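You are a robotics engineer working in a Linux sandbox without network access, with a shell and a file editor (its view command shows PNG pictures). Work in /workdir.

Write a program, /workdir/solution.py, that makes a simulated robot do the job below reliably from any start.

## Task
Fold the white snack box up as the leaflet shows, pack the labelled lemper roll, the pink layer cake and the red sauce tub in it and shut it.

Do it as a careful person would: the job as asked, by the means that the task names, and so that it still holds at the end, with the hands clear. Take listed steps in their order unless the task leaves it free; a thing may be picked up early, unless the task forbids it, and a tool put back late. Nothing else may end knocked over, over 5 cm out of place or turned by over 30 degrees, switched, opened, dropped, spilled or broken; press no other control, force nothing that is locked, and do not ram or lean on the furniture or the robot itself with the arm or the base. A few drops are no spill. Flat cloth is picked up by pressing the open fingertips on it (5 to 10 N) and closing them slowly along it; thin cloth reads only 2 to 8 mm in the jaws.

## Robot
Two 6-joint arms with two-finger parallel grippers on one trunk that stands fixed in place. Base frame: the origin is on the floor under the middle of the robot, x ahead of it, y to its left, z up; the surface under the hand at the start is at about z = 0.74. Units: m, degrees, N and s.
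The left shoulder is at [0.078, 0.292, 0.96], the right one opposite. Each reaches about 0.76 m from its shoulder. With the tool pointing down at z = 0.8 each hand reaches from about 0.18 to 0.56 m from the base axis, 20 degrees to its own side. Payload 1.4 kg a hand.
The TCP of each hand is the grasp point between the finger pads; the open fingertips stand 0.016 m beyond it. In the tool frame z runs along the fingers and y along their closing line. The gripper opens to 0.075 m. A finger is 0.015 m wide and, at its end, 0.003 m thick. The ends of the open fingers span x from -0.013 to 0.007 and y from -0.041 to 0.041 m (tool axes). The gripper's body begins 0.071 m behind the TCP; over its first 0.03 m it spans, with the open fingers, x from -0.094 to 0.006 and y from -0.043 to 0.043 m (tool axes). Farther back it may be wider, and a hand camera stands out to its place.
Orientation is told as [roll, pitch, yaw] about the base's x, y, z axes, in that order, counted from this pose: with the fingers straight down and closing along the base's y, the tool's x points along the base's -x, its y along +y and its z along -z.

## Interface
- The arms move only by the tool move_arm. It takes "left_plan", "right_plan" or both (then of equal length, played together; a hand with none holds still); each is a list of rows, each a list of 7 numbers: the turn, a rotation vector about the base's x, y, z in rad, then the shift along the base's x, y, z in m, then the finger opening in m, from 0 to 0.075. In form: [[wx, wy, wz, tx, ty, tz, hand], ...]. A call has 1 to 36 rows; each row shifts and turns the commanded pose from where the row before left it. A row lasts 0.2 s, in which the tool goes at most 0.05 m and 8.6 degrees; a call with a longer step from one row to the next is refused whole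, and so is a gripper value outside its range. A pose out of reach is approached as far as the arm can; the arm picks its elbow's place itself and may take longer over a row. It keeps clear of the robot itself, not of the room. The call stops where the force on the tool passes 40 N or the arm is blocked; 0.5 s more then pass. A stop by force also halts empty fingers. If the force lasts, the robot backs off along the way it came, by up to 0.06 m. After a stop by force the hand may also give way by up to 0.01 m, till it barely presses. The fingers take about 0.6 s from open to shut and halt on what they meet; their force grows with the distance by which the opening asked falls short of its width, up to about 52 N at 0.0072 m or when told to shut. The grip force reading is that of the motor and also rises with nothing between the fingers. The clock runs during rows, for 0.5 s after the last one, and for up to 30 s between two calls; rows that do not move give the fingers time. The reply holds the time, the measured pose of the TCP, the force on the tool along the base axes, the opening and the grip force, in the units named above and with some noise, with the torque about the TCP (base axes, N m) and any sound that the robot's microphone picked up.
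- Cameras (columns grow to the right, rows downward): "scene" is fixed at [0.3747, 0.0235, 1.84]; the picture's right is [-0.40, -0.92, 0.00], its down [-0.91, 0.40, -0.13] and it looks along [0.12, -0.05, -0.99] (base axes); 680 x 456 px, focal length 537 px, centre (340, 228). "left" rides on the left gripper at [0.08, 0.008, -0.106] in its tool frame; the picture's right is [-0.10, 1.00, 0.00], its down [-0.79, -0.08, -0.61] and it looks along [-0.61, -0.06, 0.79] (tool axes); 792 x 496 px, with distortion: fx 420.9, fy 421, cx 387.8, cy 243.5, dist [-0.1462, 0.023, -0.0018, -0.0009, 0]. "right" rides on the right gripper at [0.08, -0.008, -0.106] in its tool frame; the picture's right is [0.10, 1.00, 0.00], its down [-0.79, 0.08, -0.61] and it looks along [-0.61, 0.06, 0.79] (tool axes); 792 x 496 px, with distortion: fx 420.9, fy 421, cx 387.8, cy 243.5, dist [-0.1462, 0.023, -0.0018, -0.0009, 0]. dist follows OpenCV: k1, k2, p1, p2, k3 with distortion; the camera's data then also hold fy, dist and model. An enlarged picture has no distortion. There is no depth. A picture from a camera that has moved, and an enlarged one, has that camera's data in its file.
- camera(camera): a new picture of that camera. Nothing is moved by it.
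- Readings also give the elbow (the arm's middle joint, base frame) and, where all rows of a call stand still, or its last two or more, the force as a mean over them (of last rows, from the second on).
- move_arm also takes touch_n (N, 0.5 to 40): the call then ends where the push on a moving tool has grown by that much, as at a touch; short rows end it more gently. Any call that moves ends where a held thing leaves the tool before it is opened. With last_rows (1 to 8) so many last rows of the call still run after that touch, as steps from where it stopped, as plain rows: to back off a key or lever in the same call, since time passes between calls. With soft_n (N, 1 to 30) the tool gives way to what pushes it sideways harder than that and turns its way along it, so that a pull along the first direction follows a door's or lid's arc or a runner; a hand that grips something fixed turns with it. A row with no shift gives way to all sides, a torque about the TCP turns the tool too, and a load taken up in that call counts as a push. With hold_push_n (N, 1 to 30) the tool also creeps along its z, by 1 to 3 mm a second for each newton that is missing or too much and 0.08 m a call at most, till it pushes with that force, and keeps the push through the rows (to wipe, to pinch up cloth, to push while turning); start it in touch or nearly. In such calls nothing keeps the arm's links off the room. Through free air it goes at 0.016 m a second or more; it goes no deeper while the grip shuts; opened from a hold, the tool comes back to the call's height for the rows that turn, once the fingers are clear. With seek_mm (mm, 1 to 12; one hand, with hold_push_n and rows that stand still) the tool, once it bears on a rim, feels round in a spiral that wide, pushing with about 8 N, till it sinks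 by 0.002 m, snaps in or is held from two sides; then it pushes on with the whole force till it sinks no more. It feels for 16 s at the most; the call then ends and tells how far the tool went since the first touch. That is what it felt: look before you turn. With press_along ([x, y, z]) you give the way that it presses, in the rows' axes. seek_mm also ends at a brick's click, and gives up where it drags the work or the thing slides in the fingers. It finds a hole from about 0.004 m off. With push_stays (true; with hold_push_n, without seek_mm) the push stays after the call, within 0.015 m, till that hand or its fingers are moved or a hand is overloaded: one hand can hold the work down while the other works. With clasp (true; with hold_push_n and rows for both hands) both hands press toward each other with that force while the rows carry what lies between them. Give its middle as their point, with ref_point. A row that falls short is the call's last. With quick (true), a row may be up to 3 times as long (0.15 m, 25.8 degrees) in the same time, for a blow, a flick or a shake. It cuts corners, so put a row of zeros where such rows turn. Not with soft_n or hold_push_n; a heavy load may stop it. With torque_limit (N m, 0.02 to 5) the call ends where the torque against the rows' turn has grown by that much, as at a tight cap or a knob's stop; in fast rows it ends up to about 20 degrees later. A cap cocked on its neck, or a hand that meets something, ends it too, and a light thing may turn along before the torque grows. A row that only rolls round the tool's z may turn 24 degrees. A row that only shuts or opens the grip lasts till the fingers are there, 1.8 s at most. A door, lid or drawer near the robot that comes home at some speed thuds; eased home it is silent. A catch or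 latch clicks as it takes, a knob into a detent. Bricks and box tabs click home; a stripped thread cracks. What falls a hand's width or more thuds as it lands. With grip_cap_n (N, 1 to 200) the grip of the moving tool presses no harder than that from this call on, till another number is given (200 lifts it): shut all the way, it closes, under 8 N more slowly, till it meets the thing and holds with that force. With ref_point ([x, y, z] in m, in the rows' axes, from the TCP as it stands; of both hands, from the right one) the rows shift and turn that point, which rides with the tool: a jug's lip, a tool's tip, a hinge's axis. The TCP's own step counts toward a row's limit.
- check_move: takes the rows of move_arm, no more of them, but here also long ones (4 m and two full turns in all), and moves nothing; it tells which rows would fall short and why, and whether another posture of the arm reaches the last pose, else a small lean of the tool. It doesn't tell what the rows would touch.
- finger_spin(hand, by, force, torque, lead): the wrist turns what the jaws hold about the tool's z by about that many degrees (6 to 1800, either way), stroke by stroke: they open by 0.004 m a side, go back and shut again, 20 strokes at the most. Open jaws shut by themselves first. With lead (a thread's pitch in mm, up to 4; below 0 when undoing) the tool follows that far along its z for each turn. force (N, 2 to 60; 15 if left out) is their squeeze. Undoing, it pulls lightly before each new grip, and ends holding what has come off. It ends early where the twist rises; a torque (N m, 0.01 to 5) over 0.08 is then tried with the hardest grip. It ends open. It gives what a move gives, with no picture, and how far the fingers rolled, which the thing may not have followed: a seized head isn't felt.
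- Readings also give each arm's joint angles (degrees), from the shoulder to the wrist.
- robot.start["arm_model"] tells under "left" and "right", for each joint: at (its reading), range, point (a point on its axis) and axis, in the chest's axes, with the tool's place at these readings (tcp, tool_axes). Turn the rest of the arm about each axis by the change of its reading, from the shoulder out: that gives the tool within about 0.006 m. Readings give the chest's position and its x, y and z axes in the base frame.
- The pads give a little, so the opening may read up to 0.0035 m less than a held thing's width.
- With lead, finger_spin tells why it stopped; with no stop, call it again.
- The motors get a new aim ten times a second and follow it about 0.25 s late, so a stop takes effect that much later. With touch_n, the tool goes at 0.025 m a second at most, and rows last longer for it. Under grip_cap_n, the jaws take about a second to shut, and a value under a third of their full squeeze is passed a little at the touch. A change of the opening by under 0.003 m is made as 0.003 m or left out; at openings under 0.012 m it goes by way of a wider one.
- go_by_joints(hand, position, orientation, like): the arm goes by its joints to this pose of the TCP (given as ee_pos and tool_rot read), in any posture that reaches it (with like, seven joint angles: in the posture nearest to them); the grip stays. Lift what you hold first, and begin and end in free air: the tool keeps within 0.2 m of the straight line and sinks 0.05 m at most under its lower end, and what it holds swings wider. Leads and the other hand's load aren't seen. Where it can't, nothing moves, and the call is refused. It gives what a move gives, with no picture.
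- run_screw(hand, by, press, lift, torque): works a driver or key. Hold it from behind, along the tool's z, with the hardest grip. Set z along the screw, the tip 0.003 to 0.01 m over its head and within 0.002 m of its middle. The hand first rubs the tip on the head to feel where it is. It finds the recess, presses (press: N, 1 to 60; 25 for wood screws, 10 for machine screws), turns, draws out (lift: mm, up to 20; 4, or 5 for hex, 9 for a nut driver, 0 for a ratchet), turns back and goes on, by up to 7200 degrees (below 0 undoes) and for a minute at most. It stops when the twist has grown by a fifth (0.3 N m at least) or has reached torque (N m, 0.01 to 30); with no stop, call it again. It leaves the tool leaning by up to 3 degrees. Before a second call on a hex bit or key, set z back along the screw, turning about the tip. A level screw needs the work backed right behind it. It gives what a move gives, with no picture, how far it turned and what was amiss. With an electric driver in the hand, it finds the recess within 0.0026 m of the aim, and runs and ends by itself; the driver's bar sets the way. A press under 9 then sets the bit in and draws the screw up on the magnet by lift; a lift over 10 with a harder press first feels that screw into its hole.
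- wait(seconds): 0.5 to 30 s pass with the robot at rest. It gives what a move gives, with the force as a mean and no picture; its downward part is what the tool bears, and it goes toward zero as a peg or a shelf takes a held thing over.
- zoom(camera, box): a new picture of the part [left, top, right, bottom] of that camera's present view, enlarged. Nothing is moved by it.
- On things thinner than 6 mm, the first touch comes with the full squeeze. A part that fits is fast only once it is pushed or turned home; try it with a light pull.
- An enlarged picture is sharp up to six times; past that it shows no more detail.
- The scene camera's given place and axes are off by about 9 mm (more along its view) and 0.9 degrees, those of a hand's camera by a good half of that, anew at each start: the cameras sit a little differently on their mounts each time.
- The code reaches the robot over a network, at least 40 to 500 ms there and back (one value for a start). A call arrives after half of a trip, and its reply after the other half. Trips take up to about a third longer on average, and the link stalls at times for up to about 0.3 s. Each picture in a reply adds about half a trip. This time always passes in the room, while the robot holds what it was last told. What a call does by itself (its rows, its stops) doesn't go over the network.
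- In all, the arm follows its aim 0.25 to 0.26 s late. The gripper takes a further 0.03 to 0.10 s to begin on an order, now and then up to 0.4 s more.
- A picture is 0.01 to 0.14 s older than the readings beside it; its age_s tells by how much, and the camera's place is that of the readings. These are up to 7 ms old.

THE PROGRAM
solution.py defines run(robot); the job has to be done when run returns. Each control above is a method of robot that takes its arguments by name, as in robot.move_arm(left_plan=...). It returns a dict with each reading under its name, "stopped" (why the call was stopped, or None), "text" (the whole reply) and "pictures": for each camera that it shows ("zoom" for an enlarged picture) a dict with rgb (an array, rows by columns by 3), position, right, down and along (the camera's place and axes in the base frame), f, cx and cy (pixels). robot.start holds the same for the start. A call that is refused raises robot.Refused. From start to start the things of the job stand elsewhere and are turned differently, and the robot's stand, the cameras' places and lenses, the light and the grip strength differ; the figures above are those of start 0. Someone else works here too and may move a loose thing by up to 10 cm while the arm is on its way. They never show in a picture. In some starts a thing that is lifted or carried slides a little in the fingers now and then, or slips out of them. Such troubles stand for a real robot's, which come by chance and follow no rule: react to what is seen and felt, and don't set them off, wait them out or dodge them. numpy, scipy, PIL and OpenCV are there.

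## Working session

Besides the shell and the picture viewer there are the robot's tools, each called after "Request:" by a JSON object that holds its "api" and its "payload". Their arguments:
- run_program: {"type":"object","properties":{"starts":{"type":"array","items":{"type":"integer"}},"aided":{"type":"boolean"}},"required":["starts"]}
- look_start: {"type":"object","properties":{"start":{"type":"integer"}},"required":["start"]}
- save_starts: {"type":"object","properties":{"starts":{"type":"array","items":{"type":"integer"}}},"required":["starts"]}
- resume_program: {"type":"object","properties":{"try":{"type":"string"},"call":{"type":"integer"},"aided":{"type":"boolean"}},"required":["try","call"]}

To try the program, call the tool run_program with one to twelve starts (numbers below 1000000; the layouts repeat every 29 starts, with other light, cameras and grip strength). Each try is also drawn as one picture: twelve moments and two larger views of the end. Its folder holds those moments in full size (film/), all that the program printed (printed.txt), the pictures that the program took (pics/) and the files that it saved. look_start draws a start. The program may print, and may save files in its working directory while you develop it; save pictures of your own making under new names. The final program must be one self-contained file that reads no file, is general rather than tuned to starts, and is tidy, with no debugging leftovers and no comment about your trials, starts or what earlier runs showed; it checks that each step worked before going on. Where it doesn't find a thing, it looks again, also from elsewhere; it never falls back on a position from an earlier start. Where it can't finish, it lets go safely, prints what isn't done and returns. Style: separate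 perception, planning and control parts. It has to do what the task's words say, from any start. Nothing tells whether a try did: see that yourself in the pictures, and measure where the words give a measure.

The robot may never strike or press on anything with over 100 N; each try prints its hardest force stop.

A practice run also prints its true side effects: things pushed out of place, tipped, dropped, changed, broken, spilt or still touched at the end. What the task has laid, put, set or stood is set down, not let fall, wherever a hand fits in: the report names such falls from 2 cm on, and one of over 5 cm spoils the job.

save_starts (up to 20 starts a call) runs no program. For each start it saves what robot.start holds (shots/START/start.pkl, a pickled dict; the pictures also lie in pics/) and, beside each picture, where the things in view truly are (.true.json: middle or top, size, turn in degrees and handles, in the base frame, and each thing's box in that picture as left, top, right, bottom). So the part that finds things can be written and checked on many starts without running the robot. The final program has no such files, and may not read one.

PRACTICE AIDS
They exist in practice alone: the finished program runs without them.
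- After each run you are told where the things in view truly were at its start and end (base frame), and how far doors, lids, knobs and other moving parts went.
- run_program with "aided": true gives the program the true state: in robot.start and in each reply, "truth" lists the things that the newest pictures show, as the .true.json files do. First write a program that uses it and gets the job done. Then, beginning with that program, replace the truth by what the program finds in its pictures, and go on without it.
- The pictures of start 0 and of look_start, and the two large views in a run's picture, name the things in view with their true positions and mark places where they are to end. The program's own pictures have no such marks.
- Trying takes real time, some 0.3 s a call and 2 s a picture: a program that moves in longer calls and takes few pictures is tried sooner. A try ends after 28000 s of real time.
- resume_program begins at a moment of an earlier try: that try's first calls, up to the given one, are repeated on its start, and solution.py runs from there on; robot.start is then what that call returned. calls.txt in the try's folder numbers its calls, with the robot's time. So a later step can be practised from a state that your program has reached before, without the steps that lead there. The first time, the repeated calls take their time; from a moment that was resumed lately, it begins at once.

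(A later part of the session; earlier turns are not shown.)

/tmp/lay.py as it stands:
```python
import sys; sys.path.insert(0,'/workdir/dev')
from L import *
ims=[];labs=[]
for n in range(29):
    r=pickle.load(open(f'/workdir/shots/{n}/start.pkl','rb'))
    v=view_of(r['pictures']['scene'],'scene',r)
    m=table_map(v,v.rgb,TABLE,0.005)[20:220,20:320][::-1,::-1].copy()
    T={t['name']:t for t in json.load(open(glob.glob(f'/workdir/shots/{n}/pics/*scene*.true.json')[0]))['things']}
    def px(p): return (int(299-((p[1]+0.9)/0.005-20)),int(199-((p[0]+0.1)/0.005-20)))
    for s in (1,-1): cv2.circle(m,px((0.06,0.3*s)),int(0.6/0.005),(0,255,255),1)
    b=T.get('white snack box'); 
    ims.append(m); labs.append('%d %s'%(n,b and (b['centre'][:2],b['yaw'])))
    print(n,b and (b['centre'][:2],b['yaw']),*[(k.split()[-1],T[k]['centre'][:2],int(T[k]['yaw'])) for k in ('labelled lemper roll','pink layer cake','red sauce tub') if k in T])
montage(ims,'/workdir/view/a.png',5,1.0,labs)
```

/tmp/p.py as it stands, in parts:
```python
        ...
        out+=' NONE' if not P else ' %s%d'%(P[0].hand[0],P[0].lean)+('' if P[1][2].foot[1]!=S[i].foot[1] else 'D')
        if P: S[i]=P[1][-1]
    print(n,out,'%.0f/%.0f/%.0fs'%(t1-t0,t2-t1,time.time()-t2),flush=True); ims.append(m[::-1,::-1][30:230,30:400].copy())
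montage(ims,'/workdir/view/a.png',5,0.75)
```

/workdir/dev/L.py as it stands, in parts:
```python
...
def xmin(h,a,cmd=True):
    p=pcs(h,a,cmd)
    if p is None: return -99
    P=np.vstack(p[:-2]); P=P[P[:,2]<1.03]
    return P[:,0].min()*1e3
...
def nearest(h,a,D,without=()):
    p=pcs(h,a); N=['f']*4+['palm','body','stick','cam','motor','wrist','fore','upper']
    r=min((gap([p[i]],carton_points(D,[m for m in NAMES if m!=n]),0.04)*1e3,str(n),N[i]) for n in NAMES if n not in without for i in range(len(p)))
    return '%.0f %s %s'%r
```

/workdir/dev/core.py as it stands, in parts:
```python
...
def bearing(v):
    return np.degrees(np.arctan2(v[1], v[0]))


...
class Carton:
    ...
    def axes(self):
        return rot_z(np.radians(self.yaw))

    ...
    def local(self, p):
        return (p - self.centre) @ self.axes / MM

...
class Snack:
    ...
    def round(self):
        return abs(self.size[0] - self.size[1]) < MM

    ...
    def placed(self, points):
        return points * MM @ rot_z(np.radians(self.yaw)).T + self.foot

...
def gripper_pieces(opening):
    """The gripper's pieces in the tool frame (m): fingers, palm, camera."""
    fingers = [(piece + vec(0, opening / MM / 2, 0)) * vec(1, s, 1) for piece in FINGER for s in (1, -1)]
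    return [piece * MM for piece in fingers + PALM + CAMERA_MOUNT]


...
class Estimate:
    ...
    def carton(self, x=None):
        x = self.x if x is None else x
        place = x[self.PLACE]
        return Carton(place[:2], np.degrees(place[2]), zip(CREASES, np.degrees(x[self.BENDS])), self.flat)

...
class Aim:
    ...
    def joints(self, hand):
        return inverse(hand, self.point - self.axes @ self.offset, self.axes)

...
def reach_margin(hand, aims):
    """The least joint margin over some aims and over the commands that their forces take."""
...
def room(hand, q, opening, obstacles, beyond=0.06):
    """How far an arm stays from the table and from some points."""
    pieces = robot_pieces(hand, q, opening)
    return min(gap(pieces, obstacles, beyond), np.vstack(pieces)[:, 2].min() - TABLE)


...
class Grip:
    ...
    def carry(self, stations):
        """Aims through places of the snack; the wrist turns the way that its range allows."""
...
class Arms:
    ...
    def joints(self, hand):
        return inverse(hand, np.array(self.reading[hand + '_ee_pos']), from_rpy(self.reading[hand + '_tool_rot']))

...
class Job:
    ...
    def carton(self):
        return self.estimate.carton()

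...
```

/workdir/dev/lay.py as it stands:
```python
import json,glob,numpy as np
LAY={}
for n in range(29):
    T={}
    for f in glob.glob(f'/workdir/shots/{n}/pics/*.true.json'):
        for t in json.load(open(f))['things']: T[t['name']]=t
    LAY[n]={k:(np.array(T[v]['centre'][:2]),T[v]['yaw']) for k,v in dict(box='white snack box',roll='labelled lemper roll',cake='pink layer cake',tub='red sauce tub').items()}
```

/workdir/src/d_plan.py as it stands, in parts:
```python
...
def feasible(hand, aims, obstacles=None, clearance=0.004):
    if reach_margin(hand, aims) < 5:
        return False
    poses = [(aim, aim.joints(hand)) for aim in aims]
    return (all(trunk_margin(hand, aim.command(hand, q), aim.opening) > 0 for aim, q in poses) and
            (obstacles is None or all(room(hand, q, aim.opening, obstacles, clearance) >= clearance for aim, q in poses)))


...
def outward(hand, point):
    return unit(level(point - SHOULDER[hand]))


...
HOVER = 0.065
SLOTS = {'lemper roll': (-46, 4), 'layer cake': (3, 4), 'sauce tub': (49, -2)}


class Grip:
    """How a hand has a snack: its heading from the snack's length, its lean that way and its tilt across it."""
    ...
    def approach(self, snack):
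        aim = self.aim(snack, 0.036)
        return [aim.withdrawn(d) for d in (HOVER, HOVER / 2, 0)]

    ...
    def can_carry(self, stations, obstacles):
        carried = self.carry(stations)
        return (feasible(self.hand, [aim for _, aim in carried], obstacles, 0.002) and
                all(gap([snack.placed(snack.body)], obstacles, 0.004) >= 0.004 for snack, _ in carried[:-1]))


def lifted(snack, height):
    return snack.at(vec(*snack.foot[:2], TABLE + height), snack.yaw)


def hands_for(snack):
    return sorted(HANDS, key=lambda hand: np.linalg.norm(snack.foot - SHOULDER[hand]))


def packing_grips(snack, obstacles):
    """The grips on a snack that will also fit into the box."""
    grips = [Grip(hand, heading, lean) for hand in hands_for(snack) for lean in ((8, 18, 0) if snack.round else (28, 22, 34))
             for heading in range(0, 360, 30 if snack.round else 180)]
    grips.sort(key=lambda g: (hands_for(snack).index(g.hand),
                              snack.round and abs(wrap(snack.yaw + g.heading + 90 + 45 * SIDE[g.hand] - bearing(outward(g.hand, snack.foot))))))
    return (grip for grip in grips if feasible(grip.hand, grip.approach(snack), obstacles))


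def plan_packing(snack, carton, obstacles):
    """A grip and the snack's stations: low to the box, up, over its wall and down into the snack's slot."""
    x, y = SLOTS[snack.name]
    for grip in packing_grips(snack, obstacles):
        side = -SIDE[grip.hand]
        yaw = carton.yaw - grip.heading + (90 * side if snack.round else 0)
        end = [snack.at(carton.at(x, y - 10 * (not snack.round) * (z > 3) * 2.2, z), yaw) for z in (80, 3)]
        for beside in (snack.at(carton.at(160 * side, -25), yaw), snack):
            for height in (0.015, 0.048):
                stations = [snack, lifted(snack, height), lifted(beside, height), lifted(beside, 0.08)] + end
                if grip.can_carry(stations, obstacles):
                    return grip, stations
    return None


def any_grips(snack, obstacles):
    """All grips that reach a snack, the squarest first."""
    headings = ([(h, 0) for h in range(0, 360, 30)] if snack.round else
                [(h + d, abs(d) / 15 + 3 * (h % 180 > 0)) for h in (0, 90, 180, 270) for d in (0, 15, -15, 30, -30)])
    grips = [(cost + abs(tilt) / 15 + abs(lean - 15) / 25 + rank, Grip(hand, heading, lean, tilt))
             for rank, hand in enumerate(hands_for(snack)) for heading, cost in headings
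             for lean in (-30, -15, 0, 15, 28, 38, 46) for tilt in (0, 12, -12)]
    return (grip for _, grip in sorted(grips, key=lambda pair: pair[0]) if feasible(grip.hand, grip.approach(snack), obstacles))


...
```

```bash
cd /workdir; python3 - <<'E'
s=open('src/d_plan.py').read()
s=s.replace('''SLOTS = {'lemper roll': (-46, 4), 'layer cake': (3, 4), 'sauce tub': (49, -2)}
''','''# Ways into the box that leave room for the hand: x, y, the hand's heading from the box's y, its lean and its tilt.
SLOTS = {'lemper roll': ((-50, 3, 4, 27, 6), (-48, 4, 10, 28, 0), (-48, -2, 10, 22, 0)),
         'layer cake': ((1, 4, 8, 30, 0), (1, 0, 8, 24, 0), (1, 8, 8, 35, 0)),
         'sauce tub': ((48, 4, 100, 7, -13), (49, 6, -19, 31, -3))}
''')
a=s.index('def packing_grips('); b=s.index('def any_grips(')
s=s[:a]+'''def packing_grips(snack, obstacles):
    """The grips on a snack that will also fit into the box, each with its slot."""
    for hand in hands_for(snack):
        for slot in SLOTS[snack.name]:
            handy = bearing(outward(hand, snack.foot)) - 90 - snack.yaw
            for heading in ([handy + d for d in (0, 30, -30, 60, -60, 90, -90)] if snack.round else (0, 180)):
                grip = Grip(hand, heading, *slot[3:])
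                if feasible(hand, grip.approach(snack), obstacles):
                    yield grip, slot[:3]


def plan_packing(snack, carton, obstacles):
    """A grip and the snack's stations: low to the box, up, over its wall and down into the snack's slot."""
    for grip, (x, y, heading) in packing_grips(snack, obstacles):
        yaw = carton.yaw + heading - grip.heading
        end = [snack.at(carton.at(x, y - 20, 80), yaw), snack.at(carton.at(x, y - 8, 40), yaw), snack.at(carton.at(x, y, 3), yaw)]
        for beside in (snack.at(carton.at(-165 * SIDE[grip.hand], -25), yaw), snack):
            for height in (0.015, 0.048):
                stations = [snack, lifted(snack, height), lifted(beside, height), lifted(beside, 0.08)] + end
                if grip.can_carry(stations, obstacles):
                    return grip, stations
    return None


'''+s[b:]
open('src/d_plan.py','w').write(s)
E
python3 /tmp/p.py
```

```text
0 side 1 back 0 | 1:l h0 l15 t0 z12 crowd0 | 2:r h120 l15 t0 z12 crowd0 | slide 4/4 | pack l27 l30 NONE 1/0/2s
1 side -1 back 0 | 0:l h180 l15 t0 z12 crowd0 | 1:l h0 l15 t0 z12 crowd0 | 2:r h30 l15 t0 z12 crowd0 | slide 7/7 | pack NONE l30 NONE 1/1/2s
2 side 1 back 0 | 0:l h0 l28 t0 z12 crowd0 | slide 11/11 | pack l27 l30 r31 1/2/0s
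3 side 1 back 0 | 0:l h0 l15 t0 z12 crowd0 | 1:l h0 l-30 t0 z12 crowd0 | slide 10/10 | pack l27 l30 NONE 1/2/2s
4 side 1 back 0 | 0:l h180 l15 t0 z12 crowd0 | 1:l h0 l28 t0 z12 crowd0 | slide 6/6 | pack NONE l30 NONE 1/1/1s
5 side -1 back 0 | 0:l h0 l0 t0 z45 crowd0 | slide 8/8 | pack NONE r30D r31 1/1/1s
6 side -1 back 0 | 0:l h0 l15 t0 z12 crowd0 | 1:l h0 l15 t0 z12 crowd0 | slide 9/9 | pack NONE l30 NONE 1/1/3s
7 side 1 back 0 | 0:l h180 l15 t0 z12 crowd0 | 1:l h0 l15 t12 z12 crowd0 | slide 11/11 | pack NONE l30 NONE 1/1/2s
8 side -1 back 0 | 0:l h0 l15 t0 z12 crowd0 | 1:l h0 l15 t0 z12 crowd0 | slide 13/13 | pack NONE l30 NONE 1/2/1s
9 side 1 back 0 | 0:l h180 l28 t0 z12 crowd0 | 1:l h0 l15 t0 z12 crowd0 | slide 13/13 | pack l27 l24 NONE 1/2/2s
10 side 1 back 0 | 0:l h-15 l15 t0 z12 crowd0 | 1:l h180 l15 t0 z12 crowd0 | 2:r h120 l15 t0 z12 crowd0 | slide 9/9 | pack NONE l30 r31 1/1/1s
11 side 1 back 0 | 0:l h180 l46 t0 z12 crowd0 | 1:l h0 l15 t0 z12 crowd0 | slide 12/12 | pack l27 l24 NONE 1/2/2s
12 side -1 back 0 | 0:l h0 l15 t0 z12 crowd0 | 1:r h0 l28 t0 z12 crowd0 | slide 8/8 | pack l27 l30 r31 1/1/0s
13 side 1 back 5 | 0:l h0 l0 t-12 z12 crowd0 | 1:l h0 l15 t0 z12 crowd0 | slide 9/9 | pack NONE NONE NONE 1/1/3s
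14 side 1 back 0 | 1:l h0 l15 t0 z12 crowd0 | 2:r h0 l15 t0 z12 crowd0 | slide 6/6 | pack l27 l30 NONE 1/1/2s
15 side -1 back 0 | 0:l h180 l15 t0 z12 crowd0 | 1:l h0 l15 t0 z12 crowd0 | slide 10/10 | pack NONE l30 NONE 1/2/2s
16 side -1 back 0 | 0:l h0 l15 t0 z12 crowd0 | 1:l h180 l15 t0 z12 crowd0 | 2:r h0 l15 t0 z12 crowd0 | slide 6/6 | pack l27 l30 r31 1/1/0s
17 side 1 back 0 | 0:l h180 l46 t0 z12 crowd0 | 1:l h0 l15 t0 z12 crowd0 | slide 10/10 | pack l27 l24 NONE 1/1/2s
18 side -1 back 0 | 0:l h0 l38 t0 z12 crowd0 | 1:l h0 l15 t0 z12 crowd0 | slide 10/10 | pack l27 l30 NONE 1/1/3s
19 side 1 back 0 | 0:l h0 l15 t0 z12 crowd0 | 1:l h180 l15 t0 z12 crowd0 | 2:r h60 l15 t0 z12 crowd0 | slide 6/6 | pack NONE l30 r31 1/1/0s
20 side 1 back 0 | 0:l h180 l15 t0 z12 crowd0 | 1:l h180 l15 t0 z12 crowd0 | slide 10/10 | pack l27 l24 r31 1/1/0s
21 side -1 back 0 | 0:l h0 l15 t0 z12 crowd0 | 1:l h0 l0 t0 z12 crowd0 | slide 11/11 | pack l27 l30 NONE 1/1/1s
22 side -1 back 0 | 0:l h0 l0 t0 z12 crowd0 | 1:l h0 l15 t0 z12 crowd0 | slide 9/9 | pack NONE l30 NONE 1/1/3s
23 side -1 back 0 | 0:l h180 l15 t0 z12 crowd0 | 1:l h0 l28 t0 z12 crowd0 | 2:r h0 l15 t0 z12 crowd0 | slide 13/13 | pack NONE l30 NONE 1/3/3s
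24 side -1 back 0 | 0:l h0 l15 t0 z12 crowd0 | 1:l h285 l46 t0 z12 crowd0 | slide 9/11 3/3 | pack l27 l30 NONE 1/1/2s
25 side 1 back 0 | 0:l h0 l15 t0 z12 crowd0 | 1:l h180 l-15 t0 z12 crowd0 | 2:r h0 l15 t0 z12 crowd0 | slide 3/3 | pack l27 l30 r31 1/1/0s
26 side 1 back 0 | 0:l h180 l15 t0 z12 crowd0 | 1:l h180 l28 t0 z12 crowd0 | slide 12/12 | pack NONE l30 r31 1/3/0s
27 side 1 back 0 | 0:l h180 l15 t0 z12 crowd0 | 1:l h0 l15 t0 z12 crowd0 | slide 8/8 | pack NONE l30 NONE 1/1/4s
28 side 1 back 0 | 0:l h0 l15 t0 z12 crowd0 | 1:l h180 l15 t0 z12 crowd0 | 2:r h0 l15 t0 z12 crowd0 | slide 2/2 | pack l27 l24 r31 1/0/0s
```

```bash
cd /workdir; python3 - <<'E'
s=open('/tmp/p.py').read()
s=s.replace("        if P: S[i]=P[1][-1]\n","""        if P: S[i]=P[1][-1]
        elif sys.argv[1:]:
            print('  snack',i,S[i].foot,S[i].yaw,[(g.hand[0],round(g.heading),g.lean) for g,_ in packing_grips(S[i],obs)][:8])
            for g,(x,y,hd) in islice(packing_grips(S[i],obs),1):
                yaw=F.yaw+hd-g.heading; k=S[i]; b=k.at(F.at(-165*SIDE[g.hand],-25),yaw)
                st=[k,lifted(k,0.048),lifted(b,0.048),lifted(b,0.08),k.at(F.at(x,y-20,80),yaw),k.at(F.at(x,y-8,40),yaw),k.at(F.at(x,y,3),yaw)]
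                for c,a in g.carry(st): print('    ',F.local(c.foot).round(),round(reach_margin(g.hand,[a])),round(xmin(g.hand,a)),round(1e3*room(g.hand,a.joints(g.hand),a.opening,obs)),round(1e3*gap([c.placed(c.body)],obs)),nearest(g.hand,a,F,('base',)))
            for sl in SLOTS[S[i].name][:1]:
                a=Grip('left',0,*sl[3:]).approach(S[i])[-1]; print('   tip height',(np.vstack(gripper_pieces(a.opening))@a.axes.T+a.point-a.axes@a.offset)[:,2].min()-TABLE)
""")
open('/tmp/p.py','w').write(s)
E
python3 /tmp/p.py 4
```

```text
  snack 0 [0.364 0.284 0.74 ] 86.98721249581665 [('l', 180, 22)]
     [-284.  -66.   24.] 37 209 30 60 40 ('back ear', -1) body
     [-284.  -66.   48.] 39 209 54 60 40 ('back ear', -1) body
     [-244.  -52.   48.] 43 223 54 60 40 ('back ear', -1) body
     [-205.  -39.   48.] 49 236 32 60 40 ('back ear', -1) body
     [-165.  -25.   48.] 57 249 21 40 21 ('wing', -1) palm
     [-165.  -25.   80.] 60 249 34 44 34 ('wing', -1) palm
     [-126.  -24.   80.] 57 250 17 15 17 ('outer', -1) f
     [-87. -23.  80.] 54 251 16 13 9 flap f
     [-48. -22.  80.] 50 252 20 14 10 flap f
     [-48. -10.  40.] 56 264 4 17 4 flap motor
     [-48.  -2.   3.] 62 272 -2 18 -2 flap motor
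   tip height 0.004473487700718315
  snack 2 [ 0.35  -0.476  0.74 ] -108.0 [('r', -43, 31), ('r', -73, 31), ('r', 77, 31), ('r', -103, 31)]
     [476. -80.  24.] 41 252 30 60 40 ('back ear', -1) body
     [476. -80.  48.] 42 252 54 60 40 ('back ear', -1) body
     [437. -73.  48.] 40 247 54 60 40 ('back ear', -1) body
     [398. -66.  48.] 38 242 54 60 40 ('back ear', -1) body
     [359. -59.  48.] 38 238 54 60 40 ('back ear', -1) body
     [320. -52.  48.] 39 235 54 60 40 ('back ear', -1) body
     [282. -46.  48.] 41 234 54 60 40 ('back ear', -1) body
     [243. -39.  48.] 44 234 54 60 40 ('back ear', -1) body
     [204. -32.  48.] 48 237 39 60 39 ('wing', 1) palm
     [165. -25.  48.] 54 241 23 43 23 ('outer', 1) f
     [165. -25.  80.] 57 241 34 47 34 ('outer', 1) f
     [126. -21.  80.] 60 244 15 13 15 ('outer', 1) f
     [ 88. -18.  80.] 55 248 18 13 11 flap f
     [ 49. -14.  80.] 49 252 23 24 10 flap f
     [49. -2. 40.] 56 264 12 15 6 lid f
     [49.  6.  3.] 60 272 -1 9 6 lid f
   tip height 0.003995277604162628
4 side 1 back 0 | 0:l h180 l15 t0 z12 crowd0 | 1:l h0 l28 t0 z12 crowd0 | slide 6/6 | pack NONE l30 NONE 1/1/5s
```

```bash
cd /workdir && wc src/*.py dev/*.py tools/*.py
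```

```text
   156    644   4535 src/a_math.py
   222   1362   9864 src/b_model.py
   488   3129  25824 src/c_vision.py
   619   4220  32134 src/d_plan.py
   121    749   6484 src/e_control.py
    48    193   2144 src/f_senses.py
   164    623   7375 src/g_job.py
    73    341   4839 dev/H.py
    97    436   5857 dev/L.py
  1818  10920  88360 dev/core.py
    12     81    873 dev/fit0.py
    60    165   3049 dev/kin.py
     7     32    367 dev/lay.py
    79    321   4349 dev/lib.py
     3     12    193 tools/build.py
    20     74   1354 tools/calib.py
    23     98   1561 tools/calib2.py
    35    182   2690 tools/dry.py
    53    227   4138 tools/fingers.py
    20     60   1022 tools/lag.py
    15     57    835 tools/montage.py
    31     68   1571 tools/rect.py
    18     63   1181 tools/t_start.py
  4182  24057 210599 total
```

```bash
cd /workdir && cat src/a_*.py src/b_*.py
```

```text
import re
from itertools import islice

import numpy as np
import cv2
from scipy.spatial import ConvexHull, cKDTree
from scipy.spatial.transform import Rotation

# ----------------------------------------------------------------------------
# Geometry
# ----------------------------------------------------------------------------
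MM = 0.001
X, Y, Z = np.eye(3)
HANDS = ('left', 'right')
SIDE = {'left': 1.0, 'right': -1.0}
OTHER = {'left': 'right', 'right': 'left'}
TOOL_DOWN = np.diag([-1.0, 1.0, -1.0])


def vec(*v):
    return np.array(v, float)


def unit(v):
    v = np.asarray(v, float)
    return v / np.linalg.norm(v)


def level(v):
    return v * vec(1, 1, 0)


def bearing(v):
    return np.degrees(np.arctan2(v[1], v[0]))


def sind(a):
    return np.sin(np.radians(a))


def cosd(a):
    return np.cos(np.radians(a))


def wrap(a, period=360.0):
    return (a + period / 2) % period - period / 2


def exp_rot(w):
    return cv2.Rodrigues(np.asarray(w, float))[0]


def log_rot(R):
    return Rotation.from_matrix(R).as_rotvec()


def turn(axis, degrees):
    return exp_rot(np.asarray(axis, float) * np.radians(degrees))


def rot_x(t):
    c, s = np.cos(t), np.sin(t)
    return np.array([[1.0, 0, 0], [0, c, -s], [0, s, c]])


def rot_y(t):
    c, s = np.cos(t), np.sin(t)
    return np.array([[c, 0, s], [0, 1.0, 0], [-s, 0, c]])


def rot_z(t):
    c, s = np.cos(t), np.sin(t)
    return np.array([[c, -s, 0], [s, c, 0], [0, 0, 1.0]])


def from_rpy(rpy):
    return Rotation.from_euler('xyz', rpy, degrees=True).as_matrix() @ TOOL_DOWN


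def to_rpy(R):
    return Rotation.from_matrix(R @ TOOL_DOWN).as_euler('xyz', degrees=True)


def tool_frame(z, x=None, y=None):
    """Tool axes with the fingers along z and the x or y axis as near as may be to the one given."""
    z = unit(z)
    if x is not None:
        x = unit(x - z * np.dot(x, z))
        return np.column_stack([x, np.cross(z, x), z])
    y = unit(y - z * np.dot(y, z))
    return np.column_stack([np.cross(y, z), y, z])


# ----------------------------------------------------------------------------
# The arms: yaw, shoulder, elbow, wrist pitch, wrist yaw, roll
# ----------------------------------------------------------------------------
UPPER_ARM, FOREARM, FOREARM_BEND, WRIST = 0.264, 0.25224, np.radians(13.76), 0.074
WRIST_TO_TCP = vec(0.0443, 0.0, 0.166)
JOINT_RANGE = np.radians([[-148, 173], [-88, 118], [22, 175], [-88, 88], [2, 178], [-118, 118]])
JOINT_STIFFNESS = vec(80, 80, 80, 10, 10, 10)
JOINT_GIVE = vec(0.0005, 0.0005, 0.0023, 0.009, 0.012, 0.005)
SHOULDER = {hand: vec(0.06, 0.3 * SIDE[hand], 0.96) for hand in HANDS}


def arm_links(hand, q):
    """TCP, tool axes, and a point on and the direction of each joint's axis."""
    s = SIDE[hand]
    p0 = SHOULDER[hand]
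    R1 = rot_z(-s * q[0])
    p1 = p0 + 0.02 * R1[:, 0]
    p2 = p1 + UPPER_ARM * (R1 @ rot_y(q[1]))[:, 2]
    p3 = p2 + FOREARM * (R1 @ rot_y(q[1] + q[2] - FOREARM_BEND))[:, 2]
    R4 = R1 @ rot_y(q[1] + q[2] + q[3])
    p4 = p3 + WRIST * R4[:, 2]
    R5 = R4 @ rot_x(-s * (q[4] - np.pi / 2))
    R = R5 @ rot_z(-s * q[5])
    axes = np.array([-s * Z, R1[:, 1], R1[:, 1], R1[:, 1], -s * R4[:, 0], -s * R5[:, 2]])
    return p4 + R @ WRIST_TO_TCP, R, np.array([p0, p1, p2, p3, p4, p4]), axes


def forward(hand, q):
    return arm_links(hand, q)[:2]


def jacobian(hand, q):
    p, _, points, axes = arm_links(hand, q)
    return np.vstack([np.cross(axes, p - points).T, axes.T])


def inverse(hand, p, R):
    s = SIDE[hand]
    w = p - R @ WRIST_TO_TCP - SHOULDER[hand]
    yaw = np.arctan2(w[1], w[0])
    M = rot_z(-yaw) @ R
    swing = -np.arcsin(np.clip(M[1, 2], -1, 1))
    pitch = np.arctan2(M[0, 2], M[2, 2])
    if pitch < -1.0:
        pitch += 2 * np.pi
    N = rot_x(-swing) @ rot_y(-pitch) @ M
    out = np.hypot(w[0], w[1]) - 0.02 - WRIST * np.sin(pitch)
    up = w[2] - WRIST * np.cos(pitch)
    c = (out ** 2 + up ** 2 - UPPER_ARM ** 2 - FOREARM ** 2) / (2 * UPPER_ARM * FOREARM)
    if abs(c) > 1:
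        return None
    bend = np.arccos(c)
    shoulder = np.arctan2(out, up) - np.arctan2(FOREARM * np.sin(bend), UPPER_ARM + FOREARM * c)
    elbow = bend + FOREARM_BEND
    return vec(-s * yaw, shoulder, elbow, pitch - shoulder - elbow, np.pi / 2 - s * swing,
               -s * np.arctan2(N[1, 0], N[0, 0]))


def joint_margin(q):
    """Degrees left to the nearest joint limit; below zero out of reach."""
    if q is None:
        return -99.0
    return np.degrees(min((q - JOINT_RANGE[:, 0]).min(), (JOINT_RANGE[:, 1] - q).min()))


# ----------------------------------------------------------------------------
# The carton. Its frame: x to the right wall, y to the lid, z up from the table; lengths in mm.
# ----------------------------------------------------------------------------
TABLE = 0.74
HALF_CARD = 1.5


class Panel:
    """One face of the blank: its crease (a point and the direction away from it) and its cut edges."""

    def __init__(self, parent, crease, away, *cuts):
        self.parent = parent
        self.crease = vec(*crease, HALF_CARD)
        self.away = vec(*away, 0)
        self.axis = np.cross(self.away, Z)
        self.cuts = [np.array(c, float) for c in cuts]
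        corners = np.vstack(self.cuts).astype(np.float32)
        self.hull = cv2.convexHull(corners, clockwise=False)[:, 0].astype(float)

    def mirrored(self, sx, sy, parent):
        flip = vec(sx, sy)
        cuts = [(c * flip)[::int(sx * sy)] for c in self.cuts]
        return Panel(parent, self.crease[:2] * flip, self.away[:2] * flip, *cuts)


def arc(cx, cy, r, a0, a1, n):
    return [(cx + r * cosd(a), cy + r * sind(a)) for a in np.linspace(a0, a1, n)]


def carton_panels():
    """All panels, parents first. Cut edges run with the card on their left."""
    slots = [[(x - 2.6, y - 13.1), (x - 2.6, y + 13.1), (x + 2.6, y + 13.1), (x + 2.6, y - 13.1), (x - 2.6, y - 13.1)]
             for x in (-91.3, 91.3) for y in (-32.2, 32.2)]
    corners = [[(98.2 * sx, 61.5 * sy)] for sx in (-1, 1) for sy in (-1, 1)]
    P = {'base': Panel(None, (0, 0), (0, 1), *slots, *corners)}
    P['front'] = Panel('base', (0, -61.5), (0, -1), [(-95, -126), (-11, -126)], arc(0, -126, 11, 180, 0, 7),
                       [(11, -126), (95, -126)], [(95, -61.5)], [(-95, -61.5)])
    P['back'] = Panel('base', (0, 61.5), (0, 1), [(95, 126.5), (87, 126.5)], [(-87, 126.5), (-95, 126.5)],
                      [(95, 61.5)], [(-95, 61.5)])
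    P['lid'] = Panel('back', (0, 126.5), (0, 1), [(87, 126.5)], [(-87, 126.5)], [(87, 239.4), (87, 246), (82, 246)],
                     [(-82, 246), (-87, 246), (-87, 239.4)])
    P['flap'] = Panel('lid', (0, 246), (0, 1), [(82, 246)] + arc(60, 282.5, 22, 0, 90, 5)
                      + arc(-60, 282.5, 22, 90, 180, 5) + [(-82, 246)])
    ear = Panel(None, (95, 0), (1, 0), [(95, 64.8), (147.8, 64.8), (151.7, 68.8), (151.7, 108.3), (127, 122), (95, 124)])
    outer = Panel(None, (98.2, 0), (1, 0), [(98.2, -62.9), (163.3, -62.9), (163.3, -58.6)],
                  [(163.3, 58.6), (163.3, 62.9), (98.2, 62.9)])
    rim = Panel(None, (163.3, 0), (1, 0), [(163.3, -58.6), (170, -58.6)], [(170, 58.6), (163.3, 58.6)])
    tab = [(232, 20.3), (235, 22.3), (235, 42.3), (232, 44.5)]
    inner = Panel(None, (170, 0), (1, 0), [(170, -58.6), (232, -55.7)] + [(x, -y) for x, y in tab[::-1]] + tab
                  + [(232, 55.7), (170, 58.6)])
    wing = Panel(None, (87, 0), (1, 0), [(87, 129.2), (95.3, 130.6), (104.7, 134.6), (114.3, 141.6), (124, 151.7),
                                         (133, 163.2), (142.3, 179.6), (142.3, 219.4), (87, 239.4)])
    for s in (1, -1):
        P['front ear', s] = ear.mirrored(s, -1, 'front')
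        P['back ear', s] = ear.mirrored(s, 1, 'back')
        P['outer', s] = outer.mirrored(s, 1, 'base')
        P['rim', s] = rim.mirrored(s, 1, ('outer', s))
        P['inner', s] = inner.mirrored(s, 1, ('rim', s))
        P['wing', s] = wing.mirrored(s, 1, 'lid')
    return P


PANELS = carton_panels()
NAMES = list(PANELS)
CREASES = NAMES[1:]


def creases_above(name):
    return [] if name == 'base' else creases_above(PANELS[name].parent) + [name]


MOVED_BY = np.array([[c in creases_above(n) for c in CREASES] for n in NAMES], float)


class Carton:
    """Where the carton lies, how far each crease is bent (degrees) and which panel is flat on the table."""

    def __init__(self, centre, yaw, bends=None, flat='base'):
        self.centre = vec(centre[0], centre[1], TABLE)
        self.yaw, self.flat = yaw, flat
        self.bends = dict.fromkeys(CREASES, 0.0) if bends is None else dict(bends)

    def bent(self, bends):
        return Carton(self.centre, self.yaw, {**self.bends, **bends}, self.flat)

    def lying_on(self, flat):
        return Carton(self.centre, self.yaw, self.bends, flat)

    def towards(self, other, share):
        bends = {c: v + share * (other.bends[c] - v) for c, v in self.bends.items()}
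        return Carton(self.centre + share * (other.centre - self.centre), self.yaw + share * wrap(other.yaw - self.yaw),
                      bends, self.flat)

    @property
    def axes(self):
        return rot_z(np.radians(self.yaw))

    def at(self, x, y, z=0.0):
        return self.centre + self.axes @ vec(x, y, z) * MM

    def local(self, p):
        return (p - self.centre) @ self.axes / MM

    def frames(self):
        """For each panel (R, t): its point p of the flat blank (mm) is at R p MM + t."""
        F = {'base': (self.axes, self.centre)}
        for name in CREASES:
            panel = PANELS[name]
            R, t = F[panel.parent]
            fold = turn(panel.axis, self.bends[name])
            F[name] = (R @ fold, t + R @ (panel.crease - fold @ panel.crease) * MM)
        tip, origin = self.axes @ F[self.flat][0].T, F[self.flat][1]
        return {name: (tip @ R, self.centre + tip @ (t - origin)) for name, (R, t) in F.items()}

    def on(self, name, x, y, z=HALF_CARD):
        R, t = self.frames()[name]
        return R @ vec(x, y, z) * MM + t

    def normal(self, name):
        """The direction in which a panel's inner face looks."""
        return self.frames()[name][0][:, 2]

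    def pieces(self):
        """The corners of each panel."""
        return [prism(PANELS[name].hull, 0, 2 * HALF_CARD) * MM @ R.T + t for name, (R, t) in self.frames().items()]


# ----------------------------------------------------------------------------
# The snacks. A snack's frame has x across it, y along it and z up from its foot; lengths in mm.
# ----------------------------------------------------------------------------
def prism(outline, *levels):
    return np.array([(x, y, z) for z in levels for x, y in outline], float)


def oblong(width, length):
    return [(sx * width / 2, sy * length / 2) for sx in (-1, 1) for sy in (-1, 1)]


def disc(diameter):
    return arc(0, 0, diameter / 2, 0, 337.5, 16)


class Snack:
    """Shape and colours of a thing to pack, the force to hold it with, and where it stands."""

    def __init__(self, name, body, face, colour, face_colour, squeeze, foot=0 * Z, yaw=0.0):
        self.name, self.body, self.face, self.colour, self.face_colour = name, body, face, colour, face_colour
        self.squeeze, self.foot, self.yaw = squeeze, foot, yaw

    @property
    def size(self):
        return np.ptp(self.body, axis=0) * MM

    @property
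    def round(self):
        return abs(self.size[0] - self.size[1]) < MM

    def at(self, foot, yaw):
        return Snack(**{**vars(self), 'foot': np.array(foot, float), 'yaw': yaw})

    def placed(self, points):
        return points * MM @ rot_z(np.radians(self.yaw)).T + self.foot

    def points(self):
        return piece_points([self.placed(self.body)])


SNACKS = [Snack('lemper roll', np.vstack([prism(oblong(38, 60), 7, 27), prism(oblong(26, 58), 0, 34)]),
                prism(oblong(29, 56), 34), 'green', 'pale', 4.5),
          Snack('layer cake', prism(oblong(32, 60), 0, 22), prism(oblong(32, 60), 22), 'pink', 'pink', 4.0),
          Snack('sauce tub', np.vstack([prism(disc(47), 22, 26), prism(disc(40), 0)]), prism(disc(36), 26), 'red', 'pale', 4.5)]


# ----------------------------------------------------------------------------
# The robot's shape, as convex pieces given by their corners
# ----------------------------------------------------------------------------
def cuboid(xs, ys, zs):
    return np.array([(x, y, z) for x in xs for y in ys for z in zs], float)


def piece_points(pieces):
    """Corners of convex pieces and points on the lines between them."""
    return np.vstack([(c[:, None] * t + c[::3] * (1 - t)).reshape(-1, 3) for c in pieces for t in (0.2, 0.5, 0.8)] + pieces)


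def rod(a, b, radius):
    axis = unit(b - a)
    u = unit(np.cross(axis, X if abs(axis[0]) < 0.7 else Y))
    ring = np.array([cosd(t) * u + sind(t) * np.cross(axis, u) for t in range(0, 360, 45)]) * radius
    return np.vstack([a + ring, b + ring])


FINGER = [np.array([(5, 0, 16), (-8, 0, 15), (6, 3, 15), (-8, 3, 15), (11, 0, -58), (11, 22, -58), (-59, 0, -58), (-59, 16, -58)], float),
          np.array([(11, 0, -58), (11, 22, -58), (-59, 0, -58), (-59, 16, -58), (12, 0, -72), (12, 23, -72), (-90, 0, -72), (-90, 16, -72)], float)]
PALM = [cuboid((-94, 6), (-50, 50), (-95, -71)), rod(vec(-44, 0, -90), vec(-44, 0, -140), 34)]
CAMERA_MOUNT = [rod(vec(-20, 0, -125), vec(85, 0, -118), 7), cuboid((72, 106), (-24, 24), (-136, -102))]


def gripper_pieces(opening):
    """The gripper's pieces in the tool frame (m): fingers, palm, camera."""
    fingers = [(piece + vec(0, opening / MM / 2, 0)) * vec(1, s, 1) for piece in FINGER for s in (1, -1)]
    return [piece * MM for piece in fingers + PALM + CAMERA_MOUNT]


def slider_piece(opening, hand):
    """The plate that carries one finger and reaches across the hand camera's view."""
    ends = (vec(-38, 24) + opening / MM / 2) * SIDE[hand]
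    return cuboid((-20, 12), ends, (-80, -66)) * MM


def arm_pieces(hand, q):
    """Wrist motor, wrist, forearm and upper arm in the base frame."""
    _, _, joints, axes = arm_links(hand, q)
    motor = rod(joints[4] - 0.035 * SIDE[hand] * axes[4], joints[4] + 0.098 * SIDE[hand] * axes[4], 0.036)
    return [motor] + [rod(joints[i], joints[i + 1], 0.048) for i in (3, 2, 1)]


def robot_pieces(hand, q, opening):
    p, R = forward(hand, q)
    return [piece @ R.T + p for piece in gripper_pieces(opening)] + arm_pieces(hand, q)
```

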